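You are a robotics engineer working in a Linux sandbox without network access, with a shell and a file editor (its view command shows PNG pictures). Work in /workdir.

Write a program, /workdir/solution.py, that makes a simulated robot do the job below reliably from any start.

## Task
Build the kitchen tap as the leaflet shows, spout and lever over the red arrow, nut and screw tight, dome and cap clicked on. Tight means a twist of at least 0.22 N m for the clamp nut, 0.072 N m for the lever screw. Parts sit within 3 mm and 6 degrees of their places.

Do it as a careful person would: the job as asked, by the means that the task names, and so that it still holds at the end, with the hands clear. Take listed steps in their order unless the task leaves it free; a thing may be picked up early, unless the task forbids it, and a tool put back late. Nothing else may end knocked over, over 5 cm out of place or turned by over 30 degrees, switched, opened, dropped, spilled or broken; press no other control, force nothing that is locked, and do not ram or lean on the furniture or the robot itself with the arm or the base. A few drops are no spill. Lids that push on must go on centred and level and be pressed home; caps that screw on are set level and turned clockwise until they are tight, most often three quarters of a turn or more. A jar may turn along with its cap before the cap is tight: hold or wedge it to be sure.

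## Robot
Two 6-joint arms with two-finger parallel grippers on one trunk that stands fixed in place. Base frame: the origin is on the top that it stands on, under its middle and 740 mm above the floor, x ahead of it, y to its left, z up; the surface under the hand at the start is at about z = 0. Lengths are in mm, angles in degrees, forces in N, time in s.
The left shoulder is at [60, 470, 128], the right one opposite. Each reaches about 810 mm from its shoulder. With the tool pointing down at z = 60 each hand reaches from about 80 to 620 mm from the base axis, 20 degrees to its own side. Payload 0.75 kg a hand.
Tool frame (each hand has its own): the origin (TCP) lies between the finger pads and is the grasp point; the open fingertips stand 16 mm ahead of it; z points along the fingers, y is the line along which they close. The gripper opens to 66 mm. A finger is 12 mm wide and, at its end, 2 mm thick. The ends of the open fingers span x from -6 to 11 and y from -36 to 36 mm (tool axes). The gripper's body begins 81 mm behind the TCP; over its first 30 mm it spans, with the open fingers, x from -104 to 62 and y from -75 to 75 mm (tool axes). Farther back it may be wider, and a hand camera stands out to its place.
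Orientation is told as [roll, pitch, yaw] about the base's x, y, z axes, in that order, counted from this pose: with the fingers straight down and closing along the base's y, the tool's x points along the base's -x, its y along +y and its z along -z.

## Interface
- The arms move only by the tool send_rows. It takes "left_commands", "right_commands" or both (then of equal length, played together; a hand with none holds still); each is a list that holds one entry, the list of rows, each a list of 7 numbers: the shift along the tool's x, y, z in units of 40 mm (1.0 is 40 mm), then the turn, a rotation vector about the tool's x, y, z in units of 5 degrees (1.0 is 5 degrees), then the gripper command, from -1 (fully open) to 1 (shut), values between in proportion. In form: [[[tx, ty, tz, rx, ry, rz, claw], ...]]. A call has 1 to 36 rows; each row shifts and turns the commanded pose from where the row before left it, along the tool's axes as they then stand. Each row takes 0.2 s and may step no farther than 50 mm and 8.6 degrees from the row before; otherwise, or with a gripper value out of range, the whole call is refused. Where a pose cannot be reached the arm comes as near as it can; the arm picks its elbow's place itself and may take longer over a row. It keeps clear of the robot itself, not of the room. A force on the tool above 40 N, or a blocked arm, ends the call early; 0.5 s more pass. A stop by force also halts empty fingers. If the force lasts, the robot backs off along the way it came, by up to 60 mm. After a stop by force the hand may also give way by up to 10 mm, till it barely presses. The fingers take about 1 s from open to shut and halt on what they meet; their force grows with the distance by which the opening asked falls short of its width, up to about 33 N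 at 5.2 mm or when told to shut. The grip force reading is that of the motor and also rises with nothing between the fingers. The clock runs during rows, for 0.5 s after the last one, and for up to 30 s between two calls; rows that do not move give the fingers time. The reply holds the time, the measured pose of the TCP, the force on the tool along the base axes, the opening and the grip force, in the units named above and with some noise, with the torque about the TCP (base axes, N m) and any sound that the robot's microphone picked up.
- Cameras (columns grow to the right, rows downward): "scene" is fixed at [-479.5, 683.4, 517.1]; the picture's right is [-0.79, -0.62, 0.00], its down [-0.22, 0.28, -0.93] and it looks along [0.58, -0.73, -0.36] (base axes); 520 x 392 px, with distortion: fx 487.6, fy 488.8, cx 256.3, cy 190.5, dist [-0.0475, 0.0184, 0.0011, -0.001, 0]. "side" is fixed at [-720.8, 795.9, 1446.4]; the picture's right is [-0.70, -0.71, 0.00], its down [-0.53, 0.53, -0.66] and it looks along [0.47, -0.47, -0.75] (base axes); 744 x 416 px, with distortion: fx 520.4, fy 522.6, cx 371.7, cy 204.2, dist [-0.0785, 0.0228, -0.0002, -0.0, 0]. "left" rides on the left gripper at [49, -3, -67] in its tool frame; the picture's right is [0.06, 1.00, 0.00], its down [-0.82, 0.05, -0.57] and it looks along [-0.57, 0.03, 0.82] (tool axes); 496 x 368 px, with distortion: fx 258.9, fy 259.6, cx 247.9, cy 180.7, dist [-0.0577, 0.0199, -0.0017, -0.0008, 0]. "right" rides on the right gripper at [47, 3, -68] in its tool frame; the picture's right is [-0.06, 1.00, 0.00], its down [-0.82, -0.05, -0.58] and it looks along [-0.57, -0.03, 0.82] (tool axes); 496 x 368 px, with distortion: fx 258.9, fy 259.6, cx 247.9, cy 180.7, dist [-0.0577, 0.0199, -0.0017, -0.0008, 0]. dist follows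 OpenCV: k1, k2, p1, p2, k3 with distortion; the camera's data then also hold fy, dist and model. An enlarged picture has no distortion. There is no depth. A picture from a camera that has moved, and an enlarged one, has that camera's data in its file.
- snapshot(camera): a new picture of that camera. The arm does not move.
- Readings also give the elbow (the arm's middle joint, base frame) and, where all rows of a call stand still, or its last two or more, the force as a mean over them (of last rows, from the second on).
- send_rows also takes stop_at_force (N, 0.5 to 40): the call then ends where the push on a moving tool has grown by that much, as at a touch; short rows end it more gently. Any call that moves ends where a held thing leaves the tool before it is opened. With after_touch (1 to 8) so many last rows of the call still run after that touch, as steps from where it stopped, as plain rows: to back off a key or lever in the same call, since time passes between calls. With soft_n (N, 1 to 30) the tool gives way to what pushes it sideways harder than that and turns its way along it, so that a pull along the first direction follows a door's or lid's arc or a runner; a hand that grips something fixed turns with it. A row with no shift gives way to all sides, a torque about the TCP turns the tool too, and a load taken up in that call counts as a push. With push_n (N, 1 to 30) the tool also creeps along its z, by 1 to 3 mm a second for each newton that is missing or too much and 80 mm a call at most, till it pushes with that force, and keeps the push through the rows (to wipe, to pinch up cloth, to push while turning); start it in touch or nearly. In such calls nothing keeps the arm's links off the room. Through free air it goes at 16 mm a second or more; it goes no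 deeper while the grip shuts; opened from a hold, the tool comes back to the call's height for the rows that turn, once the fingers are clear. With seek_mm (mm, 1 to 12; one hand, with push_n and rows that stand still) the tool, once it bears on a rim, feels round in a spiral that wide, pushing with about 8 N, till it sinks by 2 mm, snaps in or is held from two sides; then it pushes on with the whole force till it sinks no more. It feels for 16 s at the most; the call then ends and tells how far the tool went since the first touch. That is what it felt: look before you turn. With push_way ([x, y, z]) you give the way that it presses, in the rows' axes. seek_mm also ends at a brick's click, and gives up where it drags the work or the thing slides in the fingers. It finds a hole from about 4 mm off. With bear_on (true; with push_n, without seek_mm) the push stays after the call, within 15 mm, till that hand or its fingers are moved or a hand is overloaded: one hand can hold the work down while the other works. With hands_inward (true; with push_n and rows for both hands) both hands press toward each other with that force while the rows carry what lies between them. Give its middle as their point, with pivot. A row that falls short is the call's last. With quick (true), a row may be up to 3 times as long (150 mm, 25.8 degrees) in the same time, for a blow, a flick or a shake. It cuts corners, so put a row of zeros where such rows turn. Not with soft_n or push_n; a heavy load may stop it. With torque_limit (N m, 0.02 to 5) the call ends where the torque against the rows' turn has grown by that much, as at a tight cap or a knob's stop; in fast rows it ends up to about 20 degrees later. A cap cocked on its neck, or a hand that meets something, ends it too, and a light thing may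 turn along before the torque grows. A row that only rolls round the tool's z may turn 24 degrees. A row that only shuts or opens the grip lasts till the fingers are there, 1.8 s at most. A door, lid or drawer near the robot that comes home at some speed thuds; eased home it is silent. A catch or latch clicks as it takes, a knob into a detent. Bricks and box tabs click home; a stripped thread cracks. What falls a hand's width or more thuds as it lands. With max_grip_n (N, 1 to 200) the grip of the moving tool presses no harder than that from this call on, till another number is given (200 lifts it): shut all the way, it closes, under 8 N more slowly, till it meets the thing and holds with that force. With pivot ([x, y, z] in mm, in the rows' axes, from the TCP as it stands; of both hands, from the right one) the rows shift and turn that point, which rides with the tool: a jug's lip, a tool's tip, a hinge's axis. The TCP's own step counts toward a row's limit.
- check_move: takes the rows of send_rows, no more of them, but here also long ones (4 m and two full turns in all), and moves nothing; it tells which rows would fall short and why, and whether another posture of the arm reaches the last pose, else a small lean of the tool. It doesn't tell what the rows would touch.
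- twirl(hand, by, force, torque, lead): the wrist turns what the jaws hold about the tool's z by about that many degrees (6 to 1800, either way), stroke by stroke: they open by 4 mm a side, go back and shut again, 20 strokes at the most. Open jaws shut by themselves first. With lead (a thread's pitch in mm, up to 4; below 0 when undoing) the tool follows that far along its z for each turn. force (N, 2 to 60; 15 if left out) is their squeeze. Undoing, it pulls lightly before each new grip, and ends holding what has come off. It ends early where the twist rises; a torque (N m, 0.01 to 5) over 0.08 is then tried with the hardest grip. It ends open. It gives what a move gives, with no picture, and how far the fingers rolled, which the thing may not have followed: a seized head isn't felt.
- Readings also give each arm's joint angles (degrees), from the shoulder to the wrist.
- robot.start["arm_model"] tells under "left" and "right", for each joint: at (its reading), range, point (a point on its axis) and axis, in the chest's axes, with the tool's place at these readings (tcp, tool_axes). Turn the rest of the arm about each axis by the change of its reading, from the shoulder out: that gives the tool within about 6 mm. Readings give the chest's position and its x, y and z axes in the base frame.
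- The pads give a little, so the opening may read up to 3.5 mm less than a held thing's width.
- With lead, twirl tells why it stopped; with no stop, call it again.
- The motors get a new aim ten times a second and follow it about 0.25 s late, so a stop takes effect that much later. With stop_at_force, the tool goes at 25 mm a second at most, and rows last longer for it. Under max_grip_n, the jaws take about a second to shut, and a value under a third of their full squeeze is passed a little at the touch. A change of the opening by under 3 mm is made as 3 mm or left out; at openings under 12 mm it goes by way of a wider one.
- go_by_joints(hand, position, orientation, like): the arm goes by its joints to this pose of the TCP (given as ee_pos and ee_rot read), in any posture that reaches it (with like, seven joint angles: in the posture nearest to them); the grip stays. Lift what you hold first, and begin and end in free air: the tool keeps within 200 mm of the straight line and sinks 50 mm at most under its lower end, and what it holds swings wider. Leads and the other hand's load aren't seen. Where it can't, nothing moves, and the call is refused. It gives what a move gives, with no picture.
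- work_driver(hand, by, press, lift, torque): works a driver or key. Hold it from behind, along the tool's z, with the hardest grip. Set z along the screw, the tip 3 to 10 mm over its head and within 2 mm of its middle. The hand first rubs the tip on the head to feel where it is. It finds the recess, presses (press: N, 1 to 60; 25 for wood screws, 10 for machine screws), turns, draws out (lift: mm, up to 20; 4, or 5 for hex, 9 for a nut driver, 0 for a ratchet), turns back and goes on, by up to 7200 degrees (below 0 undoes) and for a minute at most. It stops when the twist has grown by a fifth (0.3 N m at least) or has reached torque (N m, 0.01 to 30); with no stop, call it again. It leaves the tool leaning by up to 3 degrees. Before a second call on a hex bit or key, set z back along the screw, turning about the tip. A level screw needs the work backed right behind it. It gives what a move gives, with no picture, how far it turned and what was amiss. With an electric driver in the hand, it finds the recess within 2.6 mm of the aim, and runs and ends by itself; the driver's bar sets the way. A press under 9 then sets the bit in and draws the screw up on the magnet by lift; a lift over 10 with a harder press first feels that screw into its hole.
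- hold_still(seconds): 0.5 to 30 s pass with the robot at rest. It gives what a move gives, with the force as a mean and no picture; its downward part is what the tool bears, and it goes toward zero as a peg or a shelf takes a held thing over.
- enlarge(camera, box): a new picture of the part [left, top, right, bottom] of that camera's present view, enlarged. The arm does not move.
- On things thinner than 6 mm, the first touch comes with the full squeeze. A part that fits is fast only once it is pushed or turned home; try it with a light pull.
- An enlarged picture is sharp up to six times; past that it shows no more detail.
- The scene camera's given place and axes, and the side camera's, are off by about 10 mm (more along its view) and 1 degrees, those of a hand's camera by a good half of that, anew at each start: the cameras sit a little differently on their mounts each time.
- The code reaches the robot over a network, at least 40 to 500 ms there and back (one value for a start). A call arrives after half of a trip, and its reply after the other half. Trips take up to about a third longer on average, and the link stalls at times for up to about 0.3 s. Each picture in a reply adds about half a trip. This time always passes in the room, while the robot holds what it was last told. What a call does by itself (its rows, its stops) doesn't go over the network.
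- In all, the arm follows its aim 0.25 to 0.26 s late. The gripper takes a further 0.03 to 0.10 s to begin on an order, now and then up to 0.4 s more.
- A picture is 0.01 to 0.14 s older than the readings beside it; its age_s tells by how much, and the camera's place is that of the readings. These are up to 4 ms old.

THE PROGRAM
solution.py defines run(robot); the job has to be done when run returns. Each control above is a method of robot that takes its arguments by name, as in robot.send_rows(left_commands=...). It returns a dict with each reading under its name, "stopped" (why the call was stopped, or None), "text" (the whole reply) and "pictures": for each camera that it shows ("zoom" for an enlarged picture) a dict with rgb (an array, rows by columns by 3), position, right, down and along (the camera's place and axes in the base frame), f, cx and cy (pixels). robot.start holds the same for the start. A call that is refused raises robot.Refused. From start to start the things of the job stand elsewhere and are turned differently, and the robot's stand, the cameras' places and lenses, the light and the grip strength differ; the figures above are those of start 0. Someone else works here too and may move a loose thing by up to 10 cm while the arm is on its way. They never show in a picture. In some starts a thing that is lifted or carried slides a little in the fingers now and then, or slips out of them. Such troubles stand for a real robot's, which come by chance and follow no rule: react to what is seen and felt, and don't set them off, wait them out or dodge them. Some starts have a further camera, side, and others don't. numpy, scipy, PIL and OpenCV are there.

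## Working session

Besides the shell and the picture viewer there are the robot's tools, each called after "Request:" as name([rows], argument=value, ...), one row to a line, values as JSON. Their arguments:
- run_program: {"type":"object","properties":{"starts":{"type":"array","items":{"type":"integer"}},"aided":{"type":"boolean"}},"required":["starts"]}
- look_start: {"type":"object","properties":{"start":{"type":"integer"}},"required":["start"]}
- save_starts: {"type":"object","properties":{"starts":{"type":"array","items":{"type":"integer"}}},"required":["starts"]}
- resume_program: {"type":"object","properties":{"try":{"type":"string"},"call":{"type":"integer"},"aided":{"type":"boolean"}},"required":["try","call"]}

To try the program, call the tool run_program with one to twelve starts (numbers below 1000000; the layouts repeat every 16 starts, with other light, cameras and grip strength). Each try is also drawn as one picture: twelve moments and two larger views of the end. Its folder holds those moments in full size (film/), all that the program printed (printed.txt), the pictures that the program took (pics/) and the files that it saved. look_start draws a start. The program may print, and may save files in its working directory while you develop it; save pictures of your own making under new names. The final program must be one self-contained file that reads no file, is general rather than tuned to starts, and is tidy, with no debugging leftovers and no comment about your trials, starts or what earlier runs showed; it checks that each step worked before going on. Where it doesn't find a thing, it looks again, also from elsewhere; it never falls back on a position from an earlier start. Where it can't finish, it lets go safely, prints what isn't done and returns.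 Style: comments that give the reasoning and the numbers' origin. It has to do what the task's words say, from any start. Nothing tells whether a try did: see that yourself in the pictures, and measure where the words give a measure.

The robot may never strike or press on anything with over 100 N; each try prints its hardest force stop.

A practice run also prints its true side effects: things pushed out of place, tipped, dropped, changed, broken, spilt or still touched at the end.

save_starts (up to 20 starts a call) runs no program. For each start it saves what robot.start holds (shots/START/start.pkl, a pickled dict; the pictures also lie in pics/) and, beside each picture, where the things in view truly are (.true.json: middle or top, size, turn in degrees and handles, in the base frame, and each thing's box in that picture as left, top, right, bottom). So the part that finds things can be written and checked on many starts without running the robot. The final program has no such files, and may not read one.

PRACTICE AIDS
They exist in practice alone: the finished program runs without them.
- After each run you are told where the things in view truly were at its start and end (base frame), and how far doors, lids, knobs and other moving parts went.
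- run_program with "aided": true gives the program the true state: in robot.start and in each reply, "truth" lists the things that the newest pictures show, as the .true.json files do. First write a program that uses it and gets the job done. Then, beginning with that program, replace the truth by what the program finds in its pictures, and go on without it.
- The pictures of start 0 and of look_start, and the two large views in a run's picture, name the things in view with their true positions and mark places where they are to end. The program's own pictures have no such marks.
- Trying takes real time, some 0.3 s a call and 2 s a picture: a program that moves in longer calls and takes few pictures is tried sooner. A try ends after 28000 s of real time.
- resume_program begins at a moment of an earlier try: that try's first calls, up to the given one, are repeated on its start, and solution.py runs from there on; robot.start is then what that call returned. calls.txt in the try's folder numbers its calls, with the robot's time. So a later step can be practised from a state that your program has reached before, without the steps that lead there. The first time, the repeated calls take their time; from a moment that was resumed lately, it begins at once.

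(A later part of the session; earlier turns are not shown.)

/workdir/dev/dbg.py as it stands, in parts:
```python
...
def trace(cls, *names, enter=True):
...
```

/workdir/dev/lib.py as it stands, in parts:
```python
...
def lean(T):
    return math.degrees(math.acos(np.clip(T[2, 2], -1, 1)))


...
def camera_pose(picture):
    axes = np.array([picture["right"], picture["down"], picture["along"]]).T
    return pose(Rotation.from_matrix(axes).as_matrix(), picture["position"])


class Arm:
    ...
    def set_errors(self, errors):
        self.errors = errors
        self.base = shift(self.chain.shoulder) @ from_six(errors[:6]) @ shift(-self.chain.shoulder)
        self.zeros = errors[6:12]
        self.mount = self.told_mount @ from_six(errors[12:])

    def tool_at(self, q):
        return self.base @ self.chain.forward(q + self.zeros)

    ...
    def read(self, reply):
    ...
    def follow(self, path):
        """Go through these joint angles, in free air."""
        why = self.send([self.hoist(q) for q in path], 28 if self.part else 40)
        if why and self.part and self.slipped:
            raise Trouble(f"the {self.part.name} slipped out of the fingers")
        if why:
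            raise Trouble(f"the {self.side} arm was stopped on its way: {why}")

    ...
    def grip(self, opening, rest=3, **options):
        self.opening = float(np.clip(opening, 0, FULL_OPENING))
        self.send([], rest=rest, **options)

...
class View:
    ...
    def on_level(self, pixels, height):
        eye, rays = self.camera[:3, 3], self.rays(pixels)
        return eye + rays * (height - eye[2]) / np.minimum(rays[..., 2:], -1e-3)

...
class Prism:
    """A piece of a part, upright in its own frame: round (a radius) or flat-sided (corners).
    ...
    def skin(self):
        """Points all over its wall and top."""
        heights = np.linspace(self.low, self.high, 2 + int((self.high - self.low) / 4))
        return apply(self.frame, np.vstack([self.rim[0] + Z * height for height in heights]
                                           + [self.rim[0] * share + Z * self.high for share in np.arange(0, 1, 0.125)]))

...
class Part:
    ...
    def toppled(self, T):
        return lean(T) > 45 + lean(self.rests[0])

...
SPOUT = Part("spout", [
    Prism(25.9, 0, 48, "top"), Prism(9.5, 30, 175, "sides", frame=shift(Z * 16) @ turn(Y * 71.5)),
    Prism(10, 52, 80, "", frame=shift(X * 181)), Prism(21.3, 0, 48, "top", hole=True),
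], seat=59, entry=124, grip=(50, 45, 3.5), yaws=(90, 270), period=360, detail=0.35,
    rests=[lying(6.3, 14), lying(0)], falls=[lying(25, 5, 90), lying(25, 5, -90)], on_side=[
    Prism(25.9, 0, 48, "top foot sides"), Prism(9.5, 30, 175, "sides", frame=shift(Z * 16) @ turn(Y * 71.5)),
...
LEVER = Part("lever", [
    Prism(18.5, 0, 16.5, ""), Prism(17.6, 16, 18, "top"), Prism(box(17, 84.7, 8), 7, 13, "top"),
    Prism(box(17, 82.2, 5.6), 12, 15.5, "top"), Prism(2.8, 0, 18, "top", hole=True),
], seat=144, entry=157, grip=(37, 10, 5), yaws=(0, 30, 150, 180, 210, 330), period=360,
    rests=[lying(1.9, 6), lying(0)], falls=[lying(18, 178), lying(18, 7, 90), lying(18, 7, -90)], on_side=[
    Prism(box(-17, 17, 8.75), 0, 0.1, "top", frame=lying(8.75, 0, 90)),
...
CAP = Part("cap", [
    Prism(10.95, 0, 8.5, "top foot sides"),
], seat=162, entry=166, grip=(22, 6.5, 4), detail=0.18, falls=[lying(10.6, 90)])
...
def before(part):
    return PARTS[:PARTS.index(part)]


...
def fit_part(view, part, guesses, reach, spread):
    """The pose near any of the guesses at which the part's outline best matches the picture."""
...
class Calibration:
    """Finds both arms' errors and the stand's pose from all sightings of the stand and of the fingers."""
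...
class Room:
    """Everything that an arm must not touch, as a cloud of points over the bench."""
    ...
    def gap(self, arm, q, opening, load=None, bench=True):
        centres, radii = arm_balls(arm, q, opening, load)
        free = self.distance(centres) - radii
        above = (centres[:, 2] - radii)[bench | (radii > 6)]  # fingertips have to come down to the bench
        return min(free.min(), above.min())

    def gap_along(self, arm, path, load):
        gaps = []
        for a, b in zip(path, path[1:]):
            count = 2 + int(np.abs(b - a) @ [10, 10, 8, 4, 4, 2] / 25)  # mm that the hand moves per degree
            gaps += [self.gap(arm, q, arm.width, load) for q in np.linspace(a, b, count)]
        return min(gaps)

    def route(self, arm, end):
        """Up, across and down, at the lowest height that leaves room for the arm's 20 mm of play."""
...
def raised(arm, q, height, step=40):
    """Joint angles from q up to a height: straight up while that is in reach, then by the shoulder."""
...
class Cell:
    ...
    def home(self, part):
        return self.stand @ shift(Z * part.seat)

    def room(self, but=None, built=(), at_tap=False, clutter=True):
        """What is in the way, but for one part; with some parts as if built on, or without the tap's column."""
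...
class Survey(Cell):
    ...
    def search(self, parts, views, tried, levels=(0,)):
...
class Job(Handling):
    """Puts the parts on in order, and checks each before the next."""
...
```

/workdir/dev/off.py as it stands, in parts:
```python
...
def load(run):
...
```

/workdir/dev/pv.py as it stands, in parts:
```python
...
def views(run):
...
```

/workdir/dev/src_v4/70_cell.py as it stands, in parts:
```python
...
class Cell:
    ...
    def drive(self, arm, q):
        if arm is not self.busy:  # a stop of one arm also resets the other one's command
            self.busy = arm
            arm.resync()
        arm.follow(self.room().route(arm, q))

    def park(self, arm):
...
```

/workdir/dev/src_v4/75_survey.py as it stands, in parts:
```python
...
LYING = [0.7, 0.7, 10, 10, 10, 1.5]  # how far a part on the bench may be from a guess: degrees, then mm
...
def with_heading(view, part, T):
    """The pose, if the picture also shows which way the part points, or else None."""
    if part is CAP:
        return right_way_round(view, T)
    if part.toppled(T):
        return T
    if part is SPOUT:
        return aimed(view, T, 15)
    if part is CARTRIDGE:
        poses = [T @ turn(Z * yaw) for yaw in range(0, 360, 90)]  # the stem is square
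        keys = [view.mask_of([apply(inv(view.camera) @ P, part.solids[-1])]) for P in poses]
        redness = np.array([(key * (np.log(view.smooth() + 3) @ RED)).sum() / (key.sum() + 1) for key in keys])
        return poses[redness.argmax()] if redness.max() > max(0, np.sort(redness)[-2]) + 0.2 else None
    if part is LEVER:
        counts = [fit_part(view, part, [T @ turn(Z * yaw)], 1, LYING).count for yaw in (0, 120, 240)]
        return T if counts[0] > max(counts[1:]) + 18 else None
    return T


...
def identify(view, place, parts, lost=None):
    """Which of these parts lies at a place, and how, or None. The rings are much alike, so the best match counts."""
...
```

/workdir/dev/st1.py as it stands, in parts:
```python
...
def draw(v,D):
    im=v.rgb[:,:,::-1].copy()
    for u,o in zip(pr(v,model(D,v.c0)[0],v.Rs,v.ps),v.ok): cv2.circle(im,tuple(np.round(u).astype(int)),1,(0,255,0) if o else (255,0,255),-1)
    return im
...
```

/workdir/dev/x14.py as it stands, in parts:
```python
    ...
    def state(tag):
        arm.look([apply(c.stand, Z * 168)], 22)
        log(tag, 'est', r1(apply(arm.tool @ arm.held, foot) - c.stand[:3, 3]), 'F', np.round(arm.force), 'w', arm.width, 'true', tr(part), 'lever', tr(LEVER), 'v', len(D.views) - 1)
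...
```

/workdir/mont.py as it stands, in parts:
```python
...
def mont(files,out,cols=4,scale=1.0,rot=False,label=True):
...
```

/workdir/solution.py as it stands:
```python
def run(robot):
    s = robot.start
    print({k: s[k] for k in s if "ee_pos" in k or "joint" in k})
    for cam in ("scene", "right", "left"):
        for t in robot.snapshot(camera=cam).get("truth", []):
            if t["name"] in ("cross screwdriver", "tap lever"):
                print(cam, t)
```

```bash
cd /workdir && python3 - <<'EOF'
import re,glob,math
for f in sorted(glob.glob('runs/0[2345]*/trace.txt')):
    for l in open(f):
        m=re.search(r'BEST v(\d+) (.*?) Fit\(\[(.*?)\] h(\S+) l(\S+) s(\S+) n(\d+)\).*true \(\[(.*?)\], (\S+), (\d+)',l)
        if m and m[2]!='screw' and float(m[5])>45 and float(m[6])>.55:
            p=[float(x) for x in m[3].split()]; t=[float(x) for x in m[8].split(',')]
            print(f[5:-10],'v'+m[1],m[2],'lean',m[5],'s',m[6],'n',m[7],'dist',round(math.dist(p[:2],t[:2])),'tilt',m[10])
EOF
for d in runs/*; do [ -e $d/pics/000_left.png ] && echo -n "${d#runs/} "; done
```

```text
027_start0 v107 cap lean 91.2 s 0.61 n 35 dist 21 tilt 0
027_start0 v806 cartridge lean 90.1 s 0.62 n 60 dist 30 tilt 90
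027_start0 v807 cartridge lean 90.2 s 0.61 n 59 dist 30 tilt 90
027_start0 v808 cartridge lean 89.9 s 0.66 n 80 dist 29 tilt 90
027_start10 v102 cap lean 86.6 s 0.78 n 59 dist 204 tilt 90
027_start10 v160 cartridge lean 90.5 s 0.74 n 72 dist 30 tilt 90
027_start10 v161 cartridge lean 89.5 s 0.87 n 83 dist 31 tilt 90
027_start10 v169 cartridge lean 90.1 s 0.57 n 55 dist 29 tilt 90
027_start10 v170 cartridge lean 89.9 s 0.61 n 71 dist 30 tilt 90
027_start10 v320 cartridge lean 90.4 s 0.63 n 61 dist 30 tilt 90
027_start10 v321 cartridge lean 89.6 s 0.80 n 79 dist 31 tilt 90
027_start10 v329 cartridge lean 90.4 s 0.68 n 66 dist 30 tilt 90
027_start10 v330 cartridge lean 89.5 s 0.91 n 88 dist 31 tilt 90
027_start10 v340 spout lean 90.1 s 0.56 n 77 dist 88 tilt 90
027_start10 v341 spout lean 90.1 s 0.61 n 77 dist 95 tilt 90
027_start10 v495 spout lean 90.1 s 0.65 n 90 dist 93 tilt 90
027_start10 v496 spout lean 89.7 s 0.91 n 121 dist 96 tilt 90
027_start12 v103 cap lean 179.7 s 1.00 n 64 dist 0 tilt 180
027_start12 v104 cap lean 179.5 s 0.94 n 68 dist 1 tilt 180
027_start12 v110 cap lean 90.0 s 0.94 n 77 dist 4 tilt 90
027_start12 v111 cap lean 90.2 s 0.98 n 50 dist 2 tilt 90
027_start12 v117 cap lean 179.9 s 1.00 n 66 dist 1 tilt 180
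027_start12 v118 cap lean 179.8 s 0.89 n 47 dist 4 tilt 180
027_start12 v124 cap lean 180.0 s 1.00 n 56 dist 1 tilt 180
027_start12 v125 cap lean 179.7 s 0.91 n 31 dist 1 tilt 180
027_start12 v131 cap lean 90.1 s 0.93 n 76 dist 4 tilt 90
027_start12 v132 cap lean 90.2 s 1.00 n 53 dist 2 tilt 90
027_start12 v138 cap lean 180.0 s 1.00 n 66 dist 1 tilt 180
027_start12 v139 cap lean 179.7 s 0.97 n 66 dist 1 tilt 180
027_start12 v145 cap lean 90.3 s 0.95 n 78 dist 4 tilt 90
027_start12 v146 cap lean 90.3 s 1.00 n 51 dist 3 tilt 90
027_start12 v152 cap lean 179.8 s 1.00 n 67 dist 1 tilt 180
027_start12 v153 cap lean 179.9 s 0.93 n 57 dist 1 tilt 180
027_start12 v159 cap lean 89.6 s 0.90 n 52 dist 3 tilt 90
027_start12 v160 cap lean 89.7 s 0.96 n 55 dist 3 tilt 90
027_start12 v180 dome lean 179.6 s 0.88 n 127 dist 1 tilt 180
027_start12 v187 dome lean 179.9 s 0.86 n 124 dist 1 tilt 180
027_start12 v188 dome lean 179.6 s 0.59 n 30 dist 1 tilt 180
027_start12 v204 lever lean 179.2 s 0.63 n 111 dist 32 tilt 0
027_start12 v205 lever lean 179.6 s 0.63 n 56 dist 32 tilt 0
027_start12 v849 cartridge lean 89.6 s 0.72 n 83 dist 33 tilt 90
027_start12 v859 spout lean 90.2 s 0.64 n 88 dist 94 tilt 90
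027_start12 v860 spout lean 89.9 s 0.65 n 86 dist 96 tilt 90
027_start13 v101 cap lean 90.8 s 0.89 n 73 dist 6 tilt 90
027_start13 v102 cap lean 90.3 s 0.89 n 51 dist 5 tilt 90
027_start13 v118 dome lean 179.4 s 0.88 n 126 dist 1 tilt 180
027_start13 v119 dome lean 179.5 s 0.92 n 45 dist 0 tilt 180
027_start13 v125 dome lean 179.3 s 0.91 n 131 dist 1 tilt 180
027_start13 v126 dome lean 179.5 s 0.89 n 71 dist 1 tilt 180
027_start13 v142 lever lean 177.8 s 0.71 n 125 dist 31 tilt 178
027_start13 v143 lever lean 178.1 s 1.00 n 60 dist 31 tilt 178
027_start13 v149 lever lean 178.2 s 0.74 n 129 dist 31 tilt 178
027_start13 v150 lever lean 178.3 s 1.00 n 38 dist 32 tilt 178
027_start13 v156 lever lean 178.1 s 0.74 n 129 dist 34 tilt 178
027_start13 v157 lever lean 177.8 s 1.00 n 49 dist 35 tilt 178
027_start13 v163 lever lean 178.0 s 0.76 n 133 dist 34 tilt 178
027_start13 v164 lever lean 177.8 s 0.98 n 48 dist 35 tilt 178
027_start13 v170 lever lean 178.0 s 0.74 n 130 dist 34 tilt 178
027_start13 v171 lever lean 177.8 s 0.98 n 50 dist 35 tilt 178
027_start13 v177 lever lean 178.3 s 0.68 n 119 dist 34 tilt 178
027_start13 v178 lever lean 177.8 s 0.98 n 52 dist 35 tilt 178
027_start13 v184 lever lean 178.0 s 0.76 n 133 dist 34 tilt 178
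027_start13 v185 lever lean 177.9 s 0.98 n 48 dist 35 tilt 178
027_start13 v191 lever lean 178.0 s 0.76 n 133 dist 34 tilt 178
027_start13 v192 lever lean 177.9 s 1.00 n 49 dist 35 tilt 178
027_start13 v198 lever lean 178.0 s 0.74 n 130 dist 33 tilt 178
027_start13 v199 lever lean 177.7 s 1.00 n 55 dist 35 tilt 178
027_start13 v205 lever lean 178.0 s 0.72 n 126 dist 33 tilt 178
027_start13 v206 lever lean 177.9 s 0.98 n 48 dist 35 tilt 178
027_start13 v212 lever lean 177.9 s 0.79 n 138 dist 34 tilt 178
027_start13 v213 lever lean 177.8 s 0.98 n 54 dist 35 tilt 178
027_start13 v219 lever lean 177.9 s 0.69 n 121 dist 33 tilt 178
027_start13 v220 lever lean 178.0 s 0.96 n 49 dist 34 tilt 178
027_start13 v226 lever lean 177.9 s 0.78 n 137 dist 33 tilt 178
027_start13 v227 lever lean 177.9 s 0.97 n 59 dist 34 tilt 178
027_start13 v233 lever lean 178.3 s 0.66 n 116 dist 34 tilt 178
027_start13 v234 lever lean 178.4 s 1.00 n 34 dist 35 tilt 178
027_start13 v240 lever lean 177.9 s 0.79 n 138 dist 34 tilt 178
027_start13 v241 lever lean 178.1 s 0.90 n 54 dist 36 tilt 178
027_start13 v247 lever lean 179.1 s 0.83 n 146 dist 31 tilt 178
027_start13 v248 lever lean 178.9 s 1.00 n 38 dist 32 tilt 178
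027_start13 v254 lever lean 177.7 s 0.81 n 141 dist 33 tilt 178
027_start13 v255 lever lean 178.1 s 0.81 n 66 dist 34 tilt 178
027_start13 v265 cartridge lean 89.9 s 0.63 n 61 dist 31 tilt 90
027_start13 v266 cartridge lean 90.4 s 0.85 n 98 dist 32 tilt 90
027_start13 v277 lever lean 177.7 s 0.78 n 135 dist 33 tilt 178
027_start13 v437 spout lean 88.7 s 0.57 n 94 dist 286 tilt 164
027_start13 v469 cap lean 87.0 s 0.80 n 66 dist 195 tilt 0
027_start13 v603 spout lean 88.6 s 0.58 n 96 dist 286 tilt 164
027_start13 v762 cap lean 89.9 s 0.83 n 53 dist 211 tilt 0
027_start13 v763 spout lean 88.0 s 0.58 n 96 dist 287 tilt 164
027_start2 v122 cap lean 89.8 s 0.62 n 51 dist 3 tilt 81
027_start2 v129 cap lean 89.6 s 0.65 n 53 dist 3 tilt 81
027_start2 v137 cap lean 90.1 s 0.61 n 35 dist 5 tilt 81
027_start2 v141 cap lean 91.5 s 0.71 n 41 dist 317 tilt 81
027_start2 v191 cartridge lean 90.8 s 0.80 n 78 dist 31 tilt 90
027_start2 v192 cartridge lean 90.9 s 0.80 n 78 dist 31 tilt 90
027_start2 v229 cap lean 87.2 s 0.79 n 65 dist 199 tilt 90
027_start2 v232 cap lean 87.5 s 0.78 n 64 dist 276 tilt 90
027_start2 v307 cap lean 87.0 s 0.80 n 66 dist 246 tilt 90
027_start2 v362 cap lean 87.1 s 0.74 n 61 dist 207 tilt 90
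027_start2 v369 spout lean 90.1 s 0.56 n 71 dist 101 tilt 90
027_start2 v374 cap lean 86.3 s 0.80 n 66 dist 204 tilt 90
027_start2 v396 cap lean 88.4 s 0.76 n 62 dist 201 tilt 90
027_start2 v399 cap lean 87.8 s 0.76 n 62 dist 277 tilt 90
027_start2 v428 cap lean 89.7 s 0.94 n 77 dist 5 tilt 90
027_start2 v481 cap lean 89.4 s 0.78 n 64 dist 285 tilt 90
027_start2 v540 spout lean 90.4 s 0.69 n 87 dist 100 tilt 90
027_start2 v541 spout lean 90.0 s 0.70 n 73 dist 94 tilt 90
027_start4 v103 cap lean 88.6 s 0.78 n 64 dist 3 tilt 90
027_start4 v104 cap lean 88.8 s 0.79 n 45 dist 3 tilt 90
027_start4 v134 lever lean 178.2 s 0.65 n 114 dist 29 tilt 7
027_start4 v785 cartridge lean 91.0 s 0.82 n 80 dist 35 tilt 90
027_start4 v786 cartridge lean 89.7 s 0.94 n 102 dist 37 tilt 90
027_start4 v792 cartridge lean 90.4 s 0.76 n 74 dist 37 tilt 90
027_start4 v793 cartridge lean 89.8 s 0.99 n 106 dist 37 tilt 90
027_start7 v111 cap lean 90.1 s 0.93 n 76 dist 5 tilt 90
027_start7 v112 cap lean 90.2 s 0.91 n 51 dist 4 tilt 90
027_start7 v142 lever lean 178.5 s 0.74 n 130 dist 30 tilt 178
027_start7 v152 cartridge lean 90.1 s 0.69 n 68 dist 33 tilt 90
027_start7 v153 cartridge lean 89.7 s 0.89 n 101 dist 35 tilt 90
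027_start9 v101 cap lean 180.0 s 1.00 n 56 dist 2 tilt 180
027_start9 v102 cap lean 179.7 s 1.00 n 24 dist 3 tilt 180
027_start9 v108 cap lean 90.5 s 0.94 n 77 dist 7 tilt 90
027_start9 v109 cap lean 90.5 s 0.91 n 52 dist 7 tilt 90
027_start9 v145 lever lean 178.5 s 0.69 n 121 dist 34 tilt 178
027_start9 v146 lever lean 178.3 s 1.00 n 49 dist 35 tilt 178
027_start9 v152 lever lean 178.4 s 0.69 n 113 dist 31 tilt 178
027_start9 v153 lever lean 178.2 s 0.95 n 58 dist 32 tilt 178
027_start9 v159 lever lean 177.9 s 0.74 n 130 dist 35 tilt 178
027_start9 v160 lever lean 178.2 s 1.00 n 60 dist 37 tilt 178
027_start9 v485 cap lean 88.4 s 0.76 n 62 dist 64 tilt 0
027_start9 v643 cartridge lean 90.6 s 0.74 n 72 dist 30 tilt 90
027_start9 v644 cartridge lean 90.0 s 0.70 n 81 dist 31 tilt 90
027_start9 v650 cartridge lean 90.2 s 0.65 n 63 dist 29 tilt 90
027_start9 v651 cartridge lean 89.9 s 0.85 n 99 dist 30 tilt 90
027_start9 v657 cartridge lean 90.6 s 0.68 n 66 dist 33 tilt 90
027_start9 v658 cartridge lean 90.6 s 0.84 n 98 dist 35 tilt 90
028_start13 v5 lever lean 177.9 s 0.74 n 129 dist 30 tilt 178
028_start13 v6 lever lean 178.0 s 0.97 n 61 dist 32 tilt 178
028_start13 v8 lever lean 88.8 s 0.59 n 13 dist 34 tilt 178
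028_start13 v16 lever lean 178.2 s 0.63 n 111 dist 35 tilt 178
028_start13 v17 lever lean 178.8 s 0.84 n 147 dist 35 tilt 178
028_start13 v25 lever lean 178.3 s 0.87 n 152 dist 33 tilt 178
028_start13 v26 lever lean 178.9 s 0.92 n 57 dist 33 tilt 178
028_start13 v28 lever lean 89.1 s 0.58 n 25 dist 51 tilt 178
029_start13 v5 dome lean 179.4 s 0.85 n 123 dist 1 tilt 180
029_start13 v6 dome lean 179.6 s 0.59 n 30 dist 2 tilt 180
029_start13 v14 dome lean 179.3 s 0.88 n 126 dist 1 tilt 180
029_start13 v15 dome lean 179.2 s 0.56 n 37 dist 4 tilt 180
029_start13 v22 dome lean 179.9 s 0.73 n 105 dist 0 tilt 180
029_start13 v23 dome lean 179.7 s 0.57 n 34 dist 5 tilt 180
029_start13 v30 dome lean 179.3 s 0.85 n 122 dist 0 tilt 180
029_start13 v31 dome lean 179.5 s 0.64 n 52 dist 4 tilt 180
030_start12 v5 cap lean 179.5 s 1.00 n 65 dist 0 tilt 180
030_start12 v6 cap lean 179.6 s 0.83 n 45 dist 1 tilt 180
030_start12 v14 cap lean 88.9 s 0.87 n 71 dist 3 tilt 90
030_start12 v15 cap lean 89.9 s 0.89 n 51 dist 3 tilt 90
031_start12 v5 cap lean 178.9 s 1.00 n 66 dist 0 tilt 180
031_start12 v6 cap lean 179.4 s 0.79 n 41 dist 2 tilt 180
031_start12 v13 cap lean 88.2 s 0.90 n 74 dist 3 tilt 90
031_start12 v14 cap lean 90.1 s 0.93 n 53 dist 2 tilt 90
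031_start12 v15 cap lean 89.8 s 0.82 n 47 dist 6 tilt 90
032_start13 v5 lever lean 177.5 s 0.73 n 127 dist 30 tilt 178
032_start13 v6 lever lean 178.3 s 0.68 n 93 dist 30 tilt 178
033_start108 v125 cartridge lean 91.3 s 0.79 n 77 dist 31 tilt 90
033_start108 v126 cartridge lean 91.6 s 0.92 n 67 dist 31 tilt 90
034_start110 v135 cartridge lean 90.1 s 0.70 n 68 dist 32 tilt 90
034_start110 v136 cartridge lean 93.4 s 0.70 n 80 dist 32 tilt 90
034_start113 v182 cap lean 178.2 s 0.67 n 44 dist 3 tilt 0
034_start113 v183 cap lean 179.9 s 0.65 n 52 dist 2 tilt 0
034_start113 v189 cap lean 91.2 s 0.93 n 76 dist 5 tilt 90
034_start113 v190 cap lean 90.2 s 0.96 n 54 dist 4 tilt 90
034_start113 v191 cap lean 90.2 s 0.72 n 41 dist 5 tilt 90
034_start113 v192 cap lean 89.7 s 0.96 n 55 dist 4 tilt 90
034_start113 v193 cap lean 89.9 s 0.79 n 45 dist 5 tilt 90
034_start116 v865 cap lean 88.9 s 0.79 n 65 dist 424 tilt 0
035_start116 v7 lever lean 89.6 s 0.83 n 68 dist 33 tilt 90
035_start116 v18 lever lean 91.0 s 0.80 n 66 dist 33 tilt 90
035_start116 v28 lever lean 90.0 s 0.70 n 57 dist 37 tilt 90
035_start116 v29 lever lean 90.5 s 0.58 n 28 dist 37 tilt 90
035_start116 v40 lever lean 90.0 s 0.70 n 57 dist 35 tilt 90
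035_start116 v52 lever lean 90.3 s 0.74 n 61 dist 36 tilt 90
035_start116 v64 lever lean 89.0 s 0.79 n 65 dist 37 tilt 90
036_start116 v10 lever lean 89.9 s 0.78 n 64 dist 37 tilt 90
036_start116 v16 lever lean 90.4 s 0.74 n 61 dist 37 tilt 90
036_start116 v25 lever lean 90.0 s 0.76 n 62 dist 33 tilt 90
036_start116 v33 lever lean 91.1 s 0.76 n 62 dist 37 tilt 90
036_start116 v40 lever lean 90.3 s 0.74 n 61 dist 37 tilt 90
036_start116 v48 lever lean 90.4 s 0.76 n 62 dist 33 tilt 90
036_start116 v57 lever lean 89.7 s 0.71 n 58 dist 33 tilt 90
036_start116 v65 lever lean 90.3 s 0.72 n 59 dist 33 tilt 90
037_start116 v10 lever lean 90.2 s 0.76 n 62 dist 33 tilt 90
037_start116 v11 lever lean 90.0 s 0.69 n 36 dist 36 tilt 90
038_start124 v187 cap lean 180.0 s 1.00 n 19 dist 3 tilt 180
038_start124 v193 cap lean 89.6 s 0.91 n 53 dist 3 tilt 90
038_start124 v194 cap lean 90.2 s 0.91 n 52 dist 3 tilt 90
038_start124 v201 cap lean 179.9 s 1.00 n 19 dist 2 tilt 180
038_start124 v207 cap lean 89.4 s 0.90 n 52 dist 3 tilt 90
038_start124 v208 cap lean 90.1 s 0.86 n 49 dist 3 tilt 90
038_start124 v214 cap lean 90.1 s 0.62 n 36 dist 131 tilt 180
038_start124 v223 cap lean 91.8 s 0.56 n 32 dist 131 tilt 180
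038_start124 v224 cap lean 89.2 s 0.62 n 36 dist 132 tilt 180
038_start124 v231 cap lean 89.6 s 0.60 n 35 dist 140 tilt 180
038_start124 v236 cap lean 179.7 s 0.95 n 20 dist 2 tilt 180
038_start124 v242 cap lean 89.6 s 0.91 n 53 dist 3 tilt 90
038_start124 v243 cap lean 90.0 s 0.89 n 51 dist 3 tilt 90
038_start124 v249 cap lean 90.1 s 0.60 n 35 dist 118 tilt 180
038_start124 v254 cap lean 179.7 s 1.00 n 21 dist 2 tilt 180
038_start124 v262 cap lean 89.5 s 0.83 n 48 dist 3 tilt 90
038_start124 v263 cap lean 90.1 s 0.86 n 49 dist 3 tilt 90
038_start124 v269 cap lean 90.0 s 0.59 n 34 dist 113 tilt 180
038_start124 v271 cap lean 97.7 s 0.57 n 33 dist 133 tilt 180
038_start124 v274 cap lean 179.9 s 1.00 n 19 dist 2 tilt 180
038_start124 v280 cap lean 89.8 s 0.97 n 56 dist 2 tilt 90
038_start124 v281 cap lean 90.0 s 0.88 n 50 dist 3 tilt 90
038_start124 v287 cap lean 90.2 s 0.60 n 35 dist 118 tilt 180
038_start124 v292 cap lean 179.8 s 1.00 n 20 dist 2 tilt 180
038_start124 v300 cap lean 91.1 s 0.88 n 51 dist 3 tilt 90
038_start124 v301 cap lean 90.1 s 0.91 n 52 dist 4 tilt 90
038_start124 v307 cap lean 90.0 s 0.60 n 35 dist 117 tilt 180
038_start124 v312 cap lean 179.9 s 1.00 n 15 dist 1 tilt 180
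038_start124 v320 cap lean 89.0 s 0.90 n 52 dist 3 tilt 90
038_start124 v321 cap lean 90.2 s 0.86 n 49 dist 4 tilt 90
038_start124 v329 cap lean 90.1 s 0.62 n 36 dist 133 tilt 180
038_start124 v330 cap lean 101.6 s 0.60 n 34 dist 135 tilt 180
038_start124 v338 cap lean 179.8 s 0.92 n 22 dist 1 tilt 180
038_start124 v344 cap lean 90.1 s 0.91 n 53 dist 3 tilt 90
038_start124 v345 cap lean 90.1 s 0.91 n 52 dist 3 tilt 90
038_start124 v352 cap lean 84.3 s 0.83 n 48 dist 227 tilt 180
038_start124 v356 cap lean 179.4 s 1.00 n 21 dist 2 tilt 180
038_start124 v366 cap lean 91.5 s 0.79 n 46 dist 6 tilt 90
038_start124 v367 cap lean 89.7 s 0.96 n 55 dist 6 tilt 90
038_start125 v152 lever lean 176.3 s 0.75 n 132 dist 33 tilt 0
041_start131 v133 spout lean 90.8 s 0.72 n 94 dist 93 tilt 90
041_start131 v134 spout lean 88.7 s 0.65 n 87 dist 93 tilt 90
041_start131 v187 lever lean 176.9 s 0.65 n 113 dist 32 tilt 178
041_start131 v188 lever lean 178.6 s 0.70 n 87 dist 32 tilt 178
041_start131 v194 lever lean 178.5 s 0.68 n 119 dist 32 tilt 178
041_start131 v195 lever lean 178.9 s 0.77 n 101 dist 31 tilt 178
041_start131 v201 lever lean 88.5 s 0.80 n 66 dist 35 tilt 90
041_start131 v202 lever lean 99.6 s 0.78 n 42 dist 32 tilt 90
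041_start131 v203 lever lean 101.8 s 0.84 n 49 dist 33 tilt 90
041_start131 v209 lever lean 178.0 s 0.78 n 137 dist 34 tilt 0
047_start213 v121 cap lean 91.8 s 0.62 n 36 dist 20 tilt 0
047_start213 v130 cap lean 91.3 s 0.60 n 35 dist 89 tilt 0
047_start213 v132 cap lean 92.5 s 0.64 n 37 dist 2 tilt 0
047_start213 v139 cap lean 88.2 s 0.64 n 37 dist 7 tilt 0
047_start213 v147 cap lean 85.7 s 0.64 n 37 dist 67 tilt 0
048_start213 v119 cap lean 85.7 s 0.62 n 36 dist 85 tilt 0
048_start213 v121 cap lean 91.3 s 0.66 n 38 dist 6 tilt 0
048_start213 v123 cap lean 88.2 s 0.74 n 43 dist 73 tilt 0
048_start213 v147 cap lean 92.2 s 0.58 n 34 dist 343 tilt 0
048_start213 v149 cap lean 88.2 s 0.67 n 39 dist 200 tilt 0
048_start213 v290 cap lean 87.0 s 0.71 n 41 dist 73 tilt 0
048_start213 v292 cap lean 96.4 s 0.60 n 35 dist 121 tilt 0
048_start213 v316 cap lean 91.1 s 0.57 n 33 dist 340 tilt 0
048_start213 v318 cap lean 88.6 s 0.66 n 38 dist 200 tilt 0
048_start213 v319 cap lean 89.0 s 0.64 n 37 dist 197 tilt 0
048_start213 v459 cap lean 96.4 s 0.60 n 35 dist 122 tilt 0
048_start213 v483 cap lean 92.3 s 0.66 n 39 dist 340 tilt 0
048_start213 v484 cap lean 97.3 s 0.56 n 33 dist 344 tilt 0
048_start213 v485 cap lean 88.3 s 0.66 n 38 dist 200 tilt 0
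049_start229 v140 cartridge lean 90.9 s 0.79 n 77 dist 30 tilt 90
049_start229 v141 cartridge lean 89.6 s 0.97 n 98 dist 32 tilt 90
049_start229 v191 lever lean 178.4 s 0.87 n 152 dist 35 tilt 178
049_start229 v192 lever lean 178.9 s 0.71 n 86 dist 34 tilt 178
044_start192 044_start193 044_start196 044_start198 044_start200 044_start201 044_start202 044_start203 044_start206 044_start207 047_start208 047_start209 047_start210 047_start211 047_start212 047_start213 047_start214 047_start215 048_start209 048_start210 048_start212 048_start213 048_start214 048_start215 049_start224 049_start225 049_start226 049_start227 049_start228 049_start229 049_start230 049_start231 049_start232 049_start233 052_start234 052_start235 052_start236 052_start237 052_start238 052_start239 052_start240 052_start241 052_start242 052_start243 062_start244 062_start245 062_start246 062_start247 062_start248 062_start249 062_start250 062_start251 062_start252 062_start253 
```

Request:
resume_program(try="062_start249", call=701, aided=true)

```text
start 249: the program ran to its end; ended at 846 s after 3 calls; force stops 0; side effects: none; picture: runs/067_start249/film.png
truly, at the start (base frame, mm): base ring middle [292.0, 344.0, 5.0], turned -173.0 degrees; tap spout middle [343.0, 175.0, 28.0], turned 99.0 degrees; slip ring middle [210.0, 318.0, 15.0], turned -96.0 degrees; tap cartridge middle [132.0, 116.0, 33.0], turned 13.0 degrees; tap lever middle [260.0, -262.0, 7.0], turned 161.0 degrees; clamp nut middle [175.0, -65.0, 7.0], turned -102.0 degrees; dome cover middle [155.0, -220.0, 12.0], turned 180.0 degrees; lever screw middle [113.0, 9.0, 3.0], turned -95.0 degrees; lever cap middle [493.0, -64.0, 5.0], turned -9.0 degrees; cross screwdriver middle [409.0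, -184.0, 106.0], turned 92.0 degrees; leaflet middle [550.0, 300.0, 133.0], turned -81.0 degrees
truly, at the end (base frame, mm): base ring middle [279.0, 60.0, 55.0], turned -121.0 degrees; tap spout middle [279.0, 144.0, 101.0], turned -90.0 degrees; slip ring middle [280.0, 61.0, 109.0], turned -52.0 degrees; tap cartridge middle [280.0, 59.0, 124.0], turned -90.0 degrees; tap lever middle [146.0, -329.0, 15.0], turned 72.0 degrees; dome cover middle [280.0, 60.0, 124.0], turned -147.0 degrees; lever screw middle [113.0, 9.0, 3.0], turned -95.0 degrees; lever cap middle [493.0, -64.0, 5.0], turned -9.0 degrees; cross screwdriver middle [409.0, -184.0, 106.0], turned 92.0 degrees; leaflet middle [550.0, 300.0, 133.0], turned -81.0 degrees
{'left_ee_pos': [311.3, 433.7, 313.8], 'left_joint angles': [8.5, -21.8, 0.0, 95.6, -0.3, 99.9, 0.3], 'right_ee_pos': [353.5, -141.4, 52.9], 'right_joint angles': [53.7, 9.3, 0.0, 121.6, -36.4, 20.6, -123.0], "right joints allow a turn about the tool's z of": [300.0, -50.0]}
scene {'name': 'tap lever', 'centre': [146.0, -329.0, 15.0], 'size': [103.0, 37.0, 18.0], 'yaw': 72.0, 'tilt': 90, 'foot_top_z': [-10.0, 40.0]}
scene {'name': 'cross screwdriver', 'centre': [409.0, -184.0, 106.0], 'size': [204.0, 34.0, 31.0], 'yaw': 92.0, 'tilt': 88, 'foot_top_z': [4.0, 209.0], 'handles': [[410.0, -187.0, 163.0]]}
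right {'name': 'tap lever', 'centre': [146.0, -329.0, 15.0], 'size': [103.0, 37.0, 18.0], 'yaw': 72.0, 'tilt': 90, 'foot_top_z': [-10.0, 40.0]}
right {'name': 'cross screwdriver', 'centre': [409.0, -184.0, 106.0], 'size': [204.0, 34.0, 31.0], 'yaw': 92.0, 'tilt': 88, 'foot_top_z': [4.0, 209.0], 'handles': [[410.0, -187.0, 163.0]]}
left {'name': 'tap lever', 'centre': [146.0, -329.0, 15.0], 'size': [103.0, 37.0, 18.0], 'yaw': 72.0, 'tilt': 90, 'foot_top_z': [-10.0, 40.0]}
left {'name': 'cross screwdriver', 'centre': [409.0, -184.0, 106.0], 'size': [204.0, 34.0, 31.0], 'yaw': 92.0, 'tilt': 88, 'foot_top_z': [4.0, 209.0], 'handles': [[410.0, -187.0, 163.0]]}
```

```bash
cd /workdir && export OMP_NUM_THREADS=1 && python3 build.py; cat build.py; cat dev/lib.py 2>/dev/null | head -5; ls -la lib.py dev/lib.py 2>/dev/null; cat > dev/t42.py <<'EOF'
from pv import *
S=pickle.load(open('runs/049_start233/state.pkl','rb')); S,vs=views('runs/049_start233')
c=Job(S['robot']); c.arms=[S['arms']['left'],S['arms']['right']]; c.calibration=Calibration(c.arms,S['stand']); c.clutter=S['clutter']
c.places={p:c.home(p) for p in before(LEVER)}
arm=c.arms[1]; arm.set_errors(arm.errors*0); arm.q=np.array([53.7,9.3,121.6,-36.4,20.6,-123.]); arm.width=0
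end=np.array([42.6,-2,84.4,-2,74.6,-166.5]); room=c.room()
true=Room(np.vstack([Prism(16,115,209,'').skin()+[410,-187,0],Prism(3,0,115,'').skin()+[409,-184,0]]))
for height in (0,110,160,210,250,290,330,380):
    up,down=raised(arm,arm.q,height),raised(arm,end,height)[::-1]
    print(height,[[round(r.gap_along(arm,p,None),1) for p in ([arm.q]+up,[up[-1],down[0]],down+[end])] for r in (room,true)])
path=[arm.q]+room.route(arm,end)
for q in path: print(np.round(q),np.round(arm.tool_at(q)[:3,3]),round(room.gap(arm,q,0)),round(true.gap(arm,q,0)),'open',round(room.gap(arm,q,66)),round(true.gap(arm,q,66)))
EOF
python3 dev/t42.py
```

```text
import sys,glob
src=''.join(open(f).read() for f in sorted(glob.glob('/workdir/src/*.py')))
open('/workdir/dev/lib.py','w').write(src)
open('/workdir/solution.py','w').write(src+''.join('\n'+open('/workdir/dev/'+f).read() for f in sys.argv[1:]))
"""Builds the kitchen tap: base ring, spout, slip ring, cartridge, clamp nut, dome, lever, screw, cap.

The parts fit with about 1 mm of play, while the arms' readings are off by several. So the program
first looks at the tap's stand from many postures, and solves for each arm's errors. It then maps
the bench and finds the parts by their outlines. The arm nearer to the tap fits them all, and the
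-rw-r--r-- 1 agent agent 126297 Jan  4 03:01 dev/lib.py
0 [[np.float64(12.4), np.float64(-11.5), np.float64(38.0)], [np.float64(33.5), np.float64(-12.1), np.float64(38.0)]]
110 [[np.float64(11.4), np.float64(2.2), np.float64(38.0)], [np.float64(31.8), np.float64(2.6), np.float64(38.0)]]
160 [[np.float64(11.4), np.float64(18.4), np.float64(38.0)], [np.float64(31.8), np.float64(17.7), np.float64(38.0)]]
210 [[np.float64(11.4), np.float64(34.1), np.float64(38.0)], [np.float64(31.8), np.float64(33.3), np.float64(38.0)]]
250 [[np.float64(11.4), np.float64(38.0), np.float64(38.0)], [np.float64(31.8), np.float64(38.0), np.float64(38.0)]]
290 [[np.float64(11.4), np.float64(38.0), np.float64(38.0)], [np.float64(31.8), np.float64(38.0), np.float64(38.0)]]
330 [[np.float64(11.4), np.float64(38.0), np.float64(38.0)], [np.float64(31.8), np.float64(38.0), np.float64(38.0)]]
380 [[np.float64(11.4), np.float64(38.0), np.float64(38.0)], [np.float64(31.8), np.float64(38.0), np.float64(38.0)]]
[  54.    9.  122.  -36.   21. -123.] [ 353. -141.   53.] 12 33 open -2 14
[  54.    5.  119.  -27.   27. -133.] [ 353. -141.   93.] 13 33 open -2 11
[  54.    1.  115.  -22.   34. -139.] [ 353. -142.  133.] 22 32 open 2 11
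[  54.   -2.  110.  -18.   42. -144.] [ 353. -142.  173.] 30 34 open 7 11
[  54.   -4.  104.  -16.   48. -147.] [ 353. -142.  210.] 38 38 open 15 15
[  43.   -2.   84.   -2.   75. -166.] [ 377. -188.  286.] 38 38 open 38 38
```

```bash
cd /workdir && export OMP_NUM_THREADS=1 && python3 - <<'EOF'
def sub(p,old,new):
    s=open(p).read(); assert s.count(old)==1,(p,old); open(p,'w').write(s.replace(old,new))
sub('src/70_cell.py','''        arm.follow(self.room().route(arm, q))
''','''        opening, widens = arm.opening, arm.opening > arm.width + 3
        if widens:  # opened on the way, the fingers could sweep into something
            arm.opening = arm.width
        arm.follow(self.room().route(arm, q))
        if widens:
            arm.grip(opening, rest=5)
''')
sub('src/75_survey.py','''    if part.toppled(T):
        return T
    if part is SPOUT:
        return aimed''','''    if part.toppled(T):  # the hub of a lever on its side has 34 edge points, and alone is like any little block
        return T if fit_part(view, part, [T], 1, LYING).count > 44 else None
    if part is SPOUT:
        return aimed''')
EOF
python3 build.py; cat > dev/t43.py <<'EOF'
from pv import *
import json
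S,vs=views('runs/049_start233'); arm=S['arms']['right']; arm.set_errors(arm.errors*0); arm.width=66
run='runs/062_start249'
fs=sorted([f for f in glob.glob(run+'/pics/*.png') if not os.path.basename(f).startswith('000')],key=lambda f:int(os.path.basename(f).split('_')[0]))
print([len(p.rim[0]) for p in LEVER.fallen[0].pieces])
class V(View):
    camera=None
ims=[]
for i in (153,154,160,161,167):
    j=json.load(open(fs[i][:-3]+'json')); v=V.__new__(V); v.arm=arm; v.q=arm.q; v.width=66; v.part=v.held=None; v.rgb=np.ascontiguousarray(cv2.imread(fs[i])[:,:,::-1]); v.f=j['f']; v.centre=np.array([j['cx'],j['cy']]); v.size=np.array(v.rgb.shape[1::-1]); v.screens=[]; v.camera=camera_pose(j)
    for d in ([0,0,0],[15,0,0],[-15,0,0],[0,15,0],[0,-15,0]):
        place=v.on_level(v.size/2,16)*[1,1,0]+d
        r=identify(v,place,[LEVER,CAP],LEVER)
        if r:
            p,T=r; f=fit_part(v,p,[T],1,LYING); print(i,d,p.name,round(lean(T)),round(f.share,2),f.count,with_heading(v,p,T) is not None)
            ims.append(draw(v,(p.fallen[int(lean(T)>135)] if p.toppled(T) else p).outline,T,text=str(i)))
        else: print(i,d,None)
mont(ims,'v/a.png',4,.7)
EOF
python3 dev/t43.py
```

```text
[32, 50]
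153 [0, 0, 0] lever 91 0.59 44 False
153 [15, 0, 0] None
153 [-15, 0, 0] None
153 [0, 15, 0] None
153 [0, -15, 0] None
154 [0, 0, 0] lever 91 0.66 54 True
154 [15, 0, 0] None
154 [-15, 0, 0] lever 92 0.73 60 True
154 [0, 15, 0] lever 90 0.65 53 True
154 [0, -15, 0] None
160 [0, 0, 0] None
160 [15, 0, 0] None
160 [-15, 0, 0] None
160 [0, 15, 0] None
160 [0, -15, 0] None
161 [0, 0, 0] lever 90 0.66 54 True
161 [15, 0, 0] lever 91 0.7 57 True
161 [-15, 0, 0] None
161 [0, 15, 0] lever 89 0.63 52 True
161 [0, -15, 0] lever 91 0.66 54 True
167 [0, 0, 0] lever 88 0.71 58 True
167 [15, 0, 0] lever 88 0.73 60 True
167 [-15, 0, 0] lever 89 0.71 58 True
167 [0, 15, 0] lever 91 0.73 60 True
167 [0, -15, 0] lever 89 0.7 57 True
```

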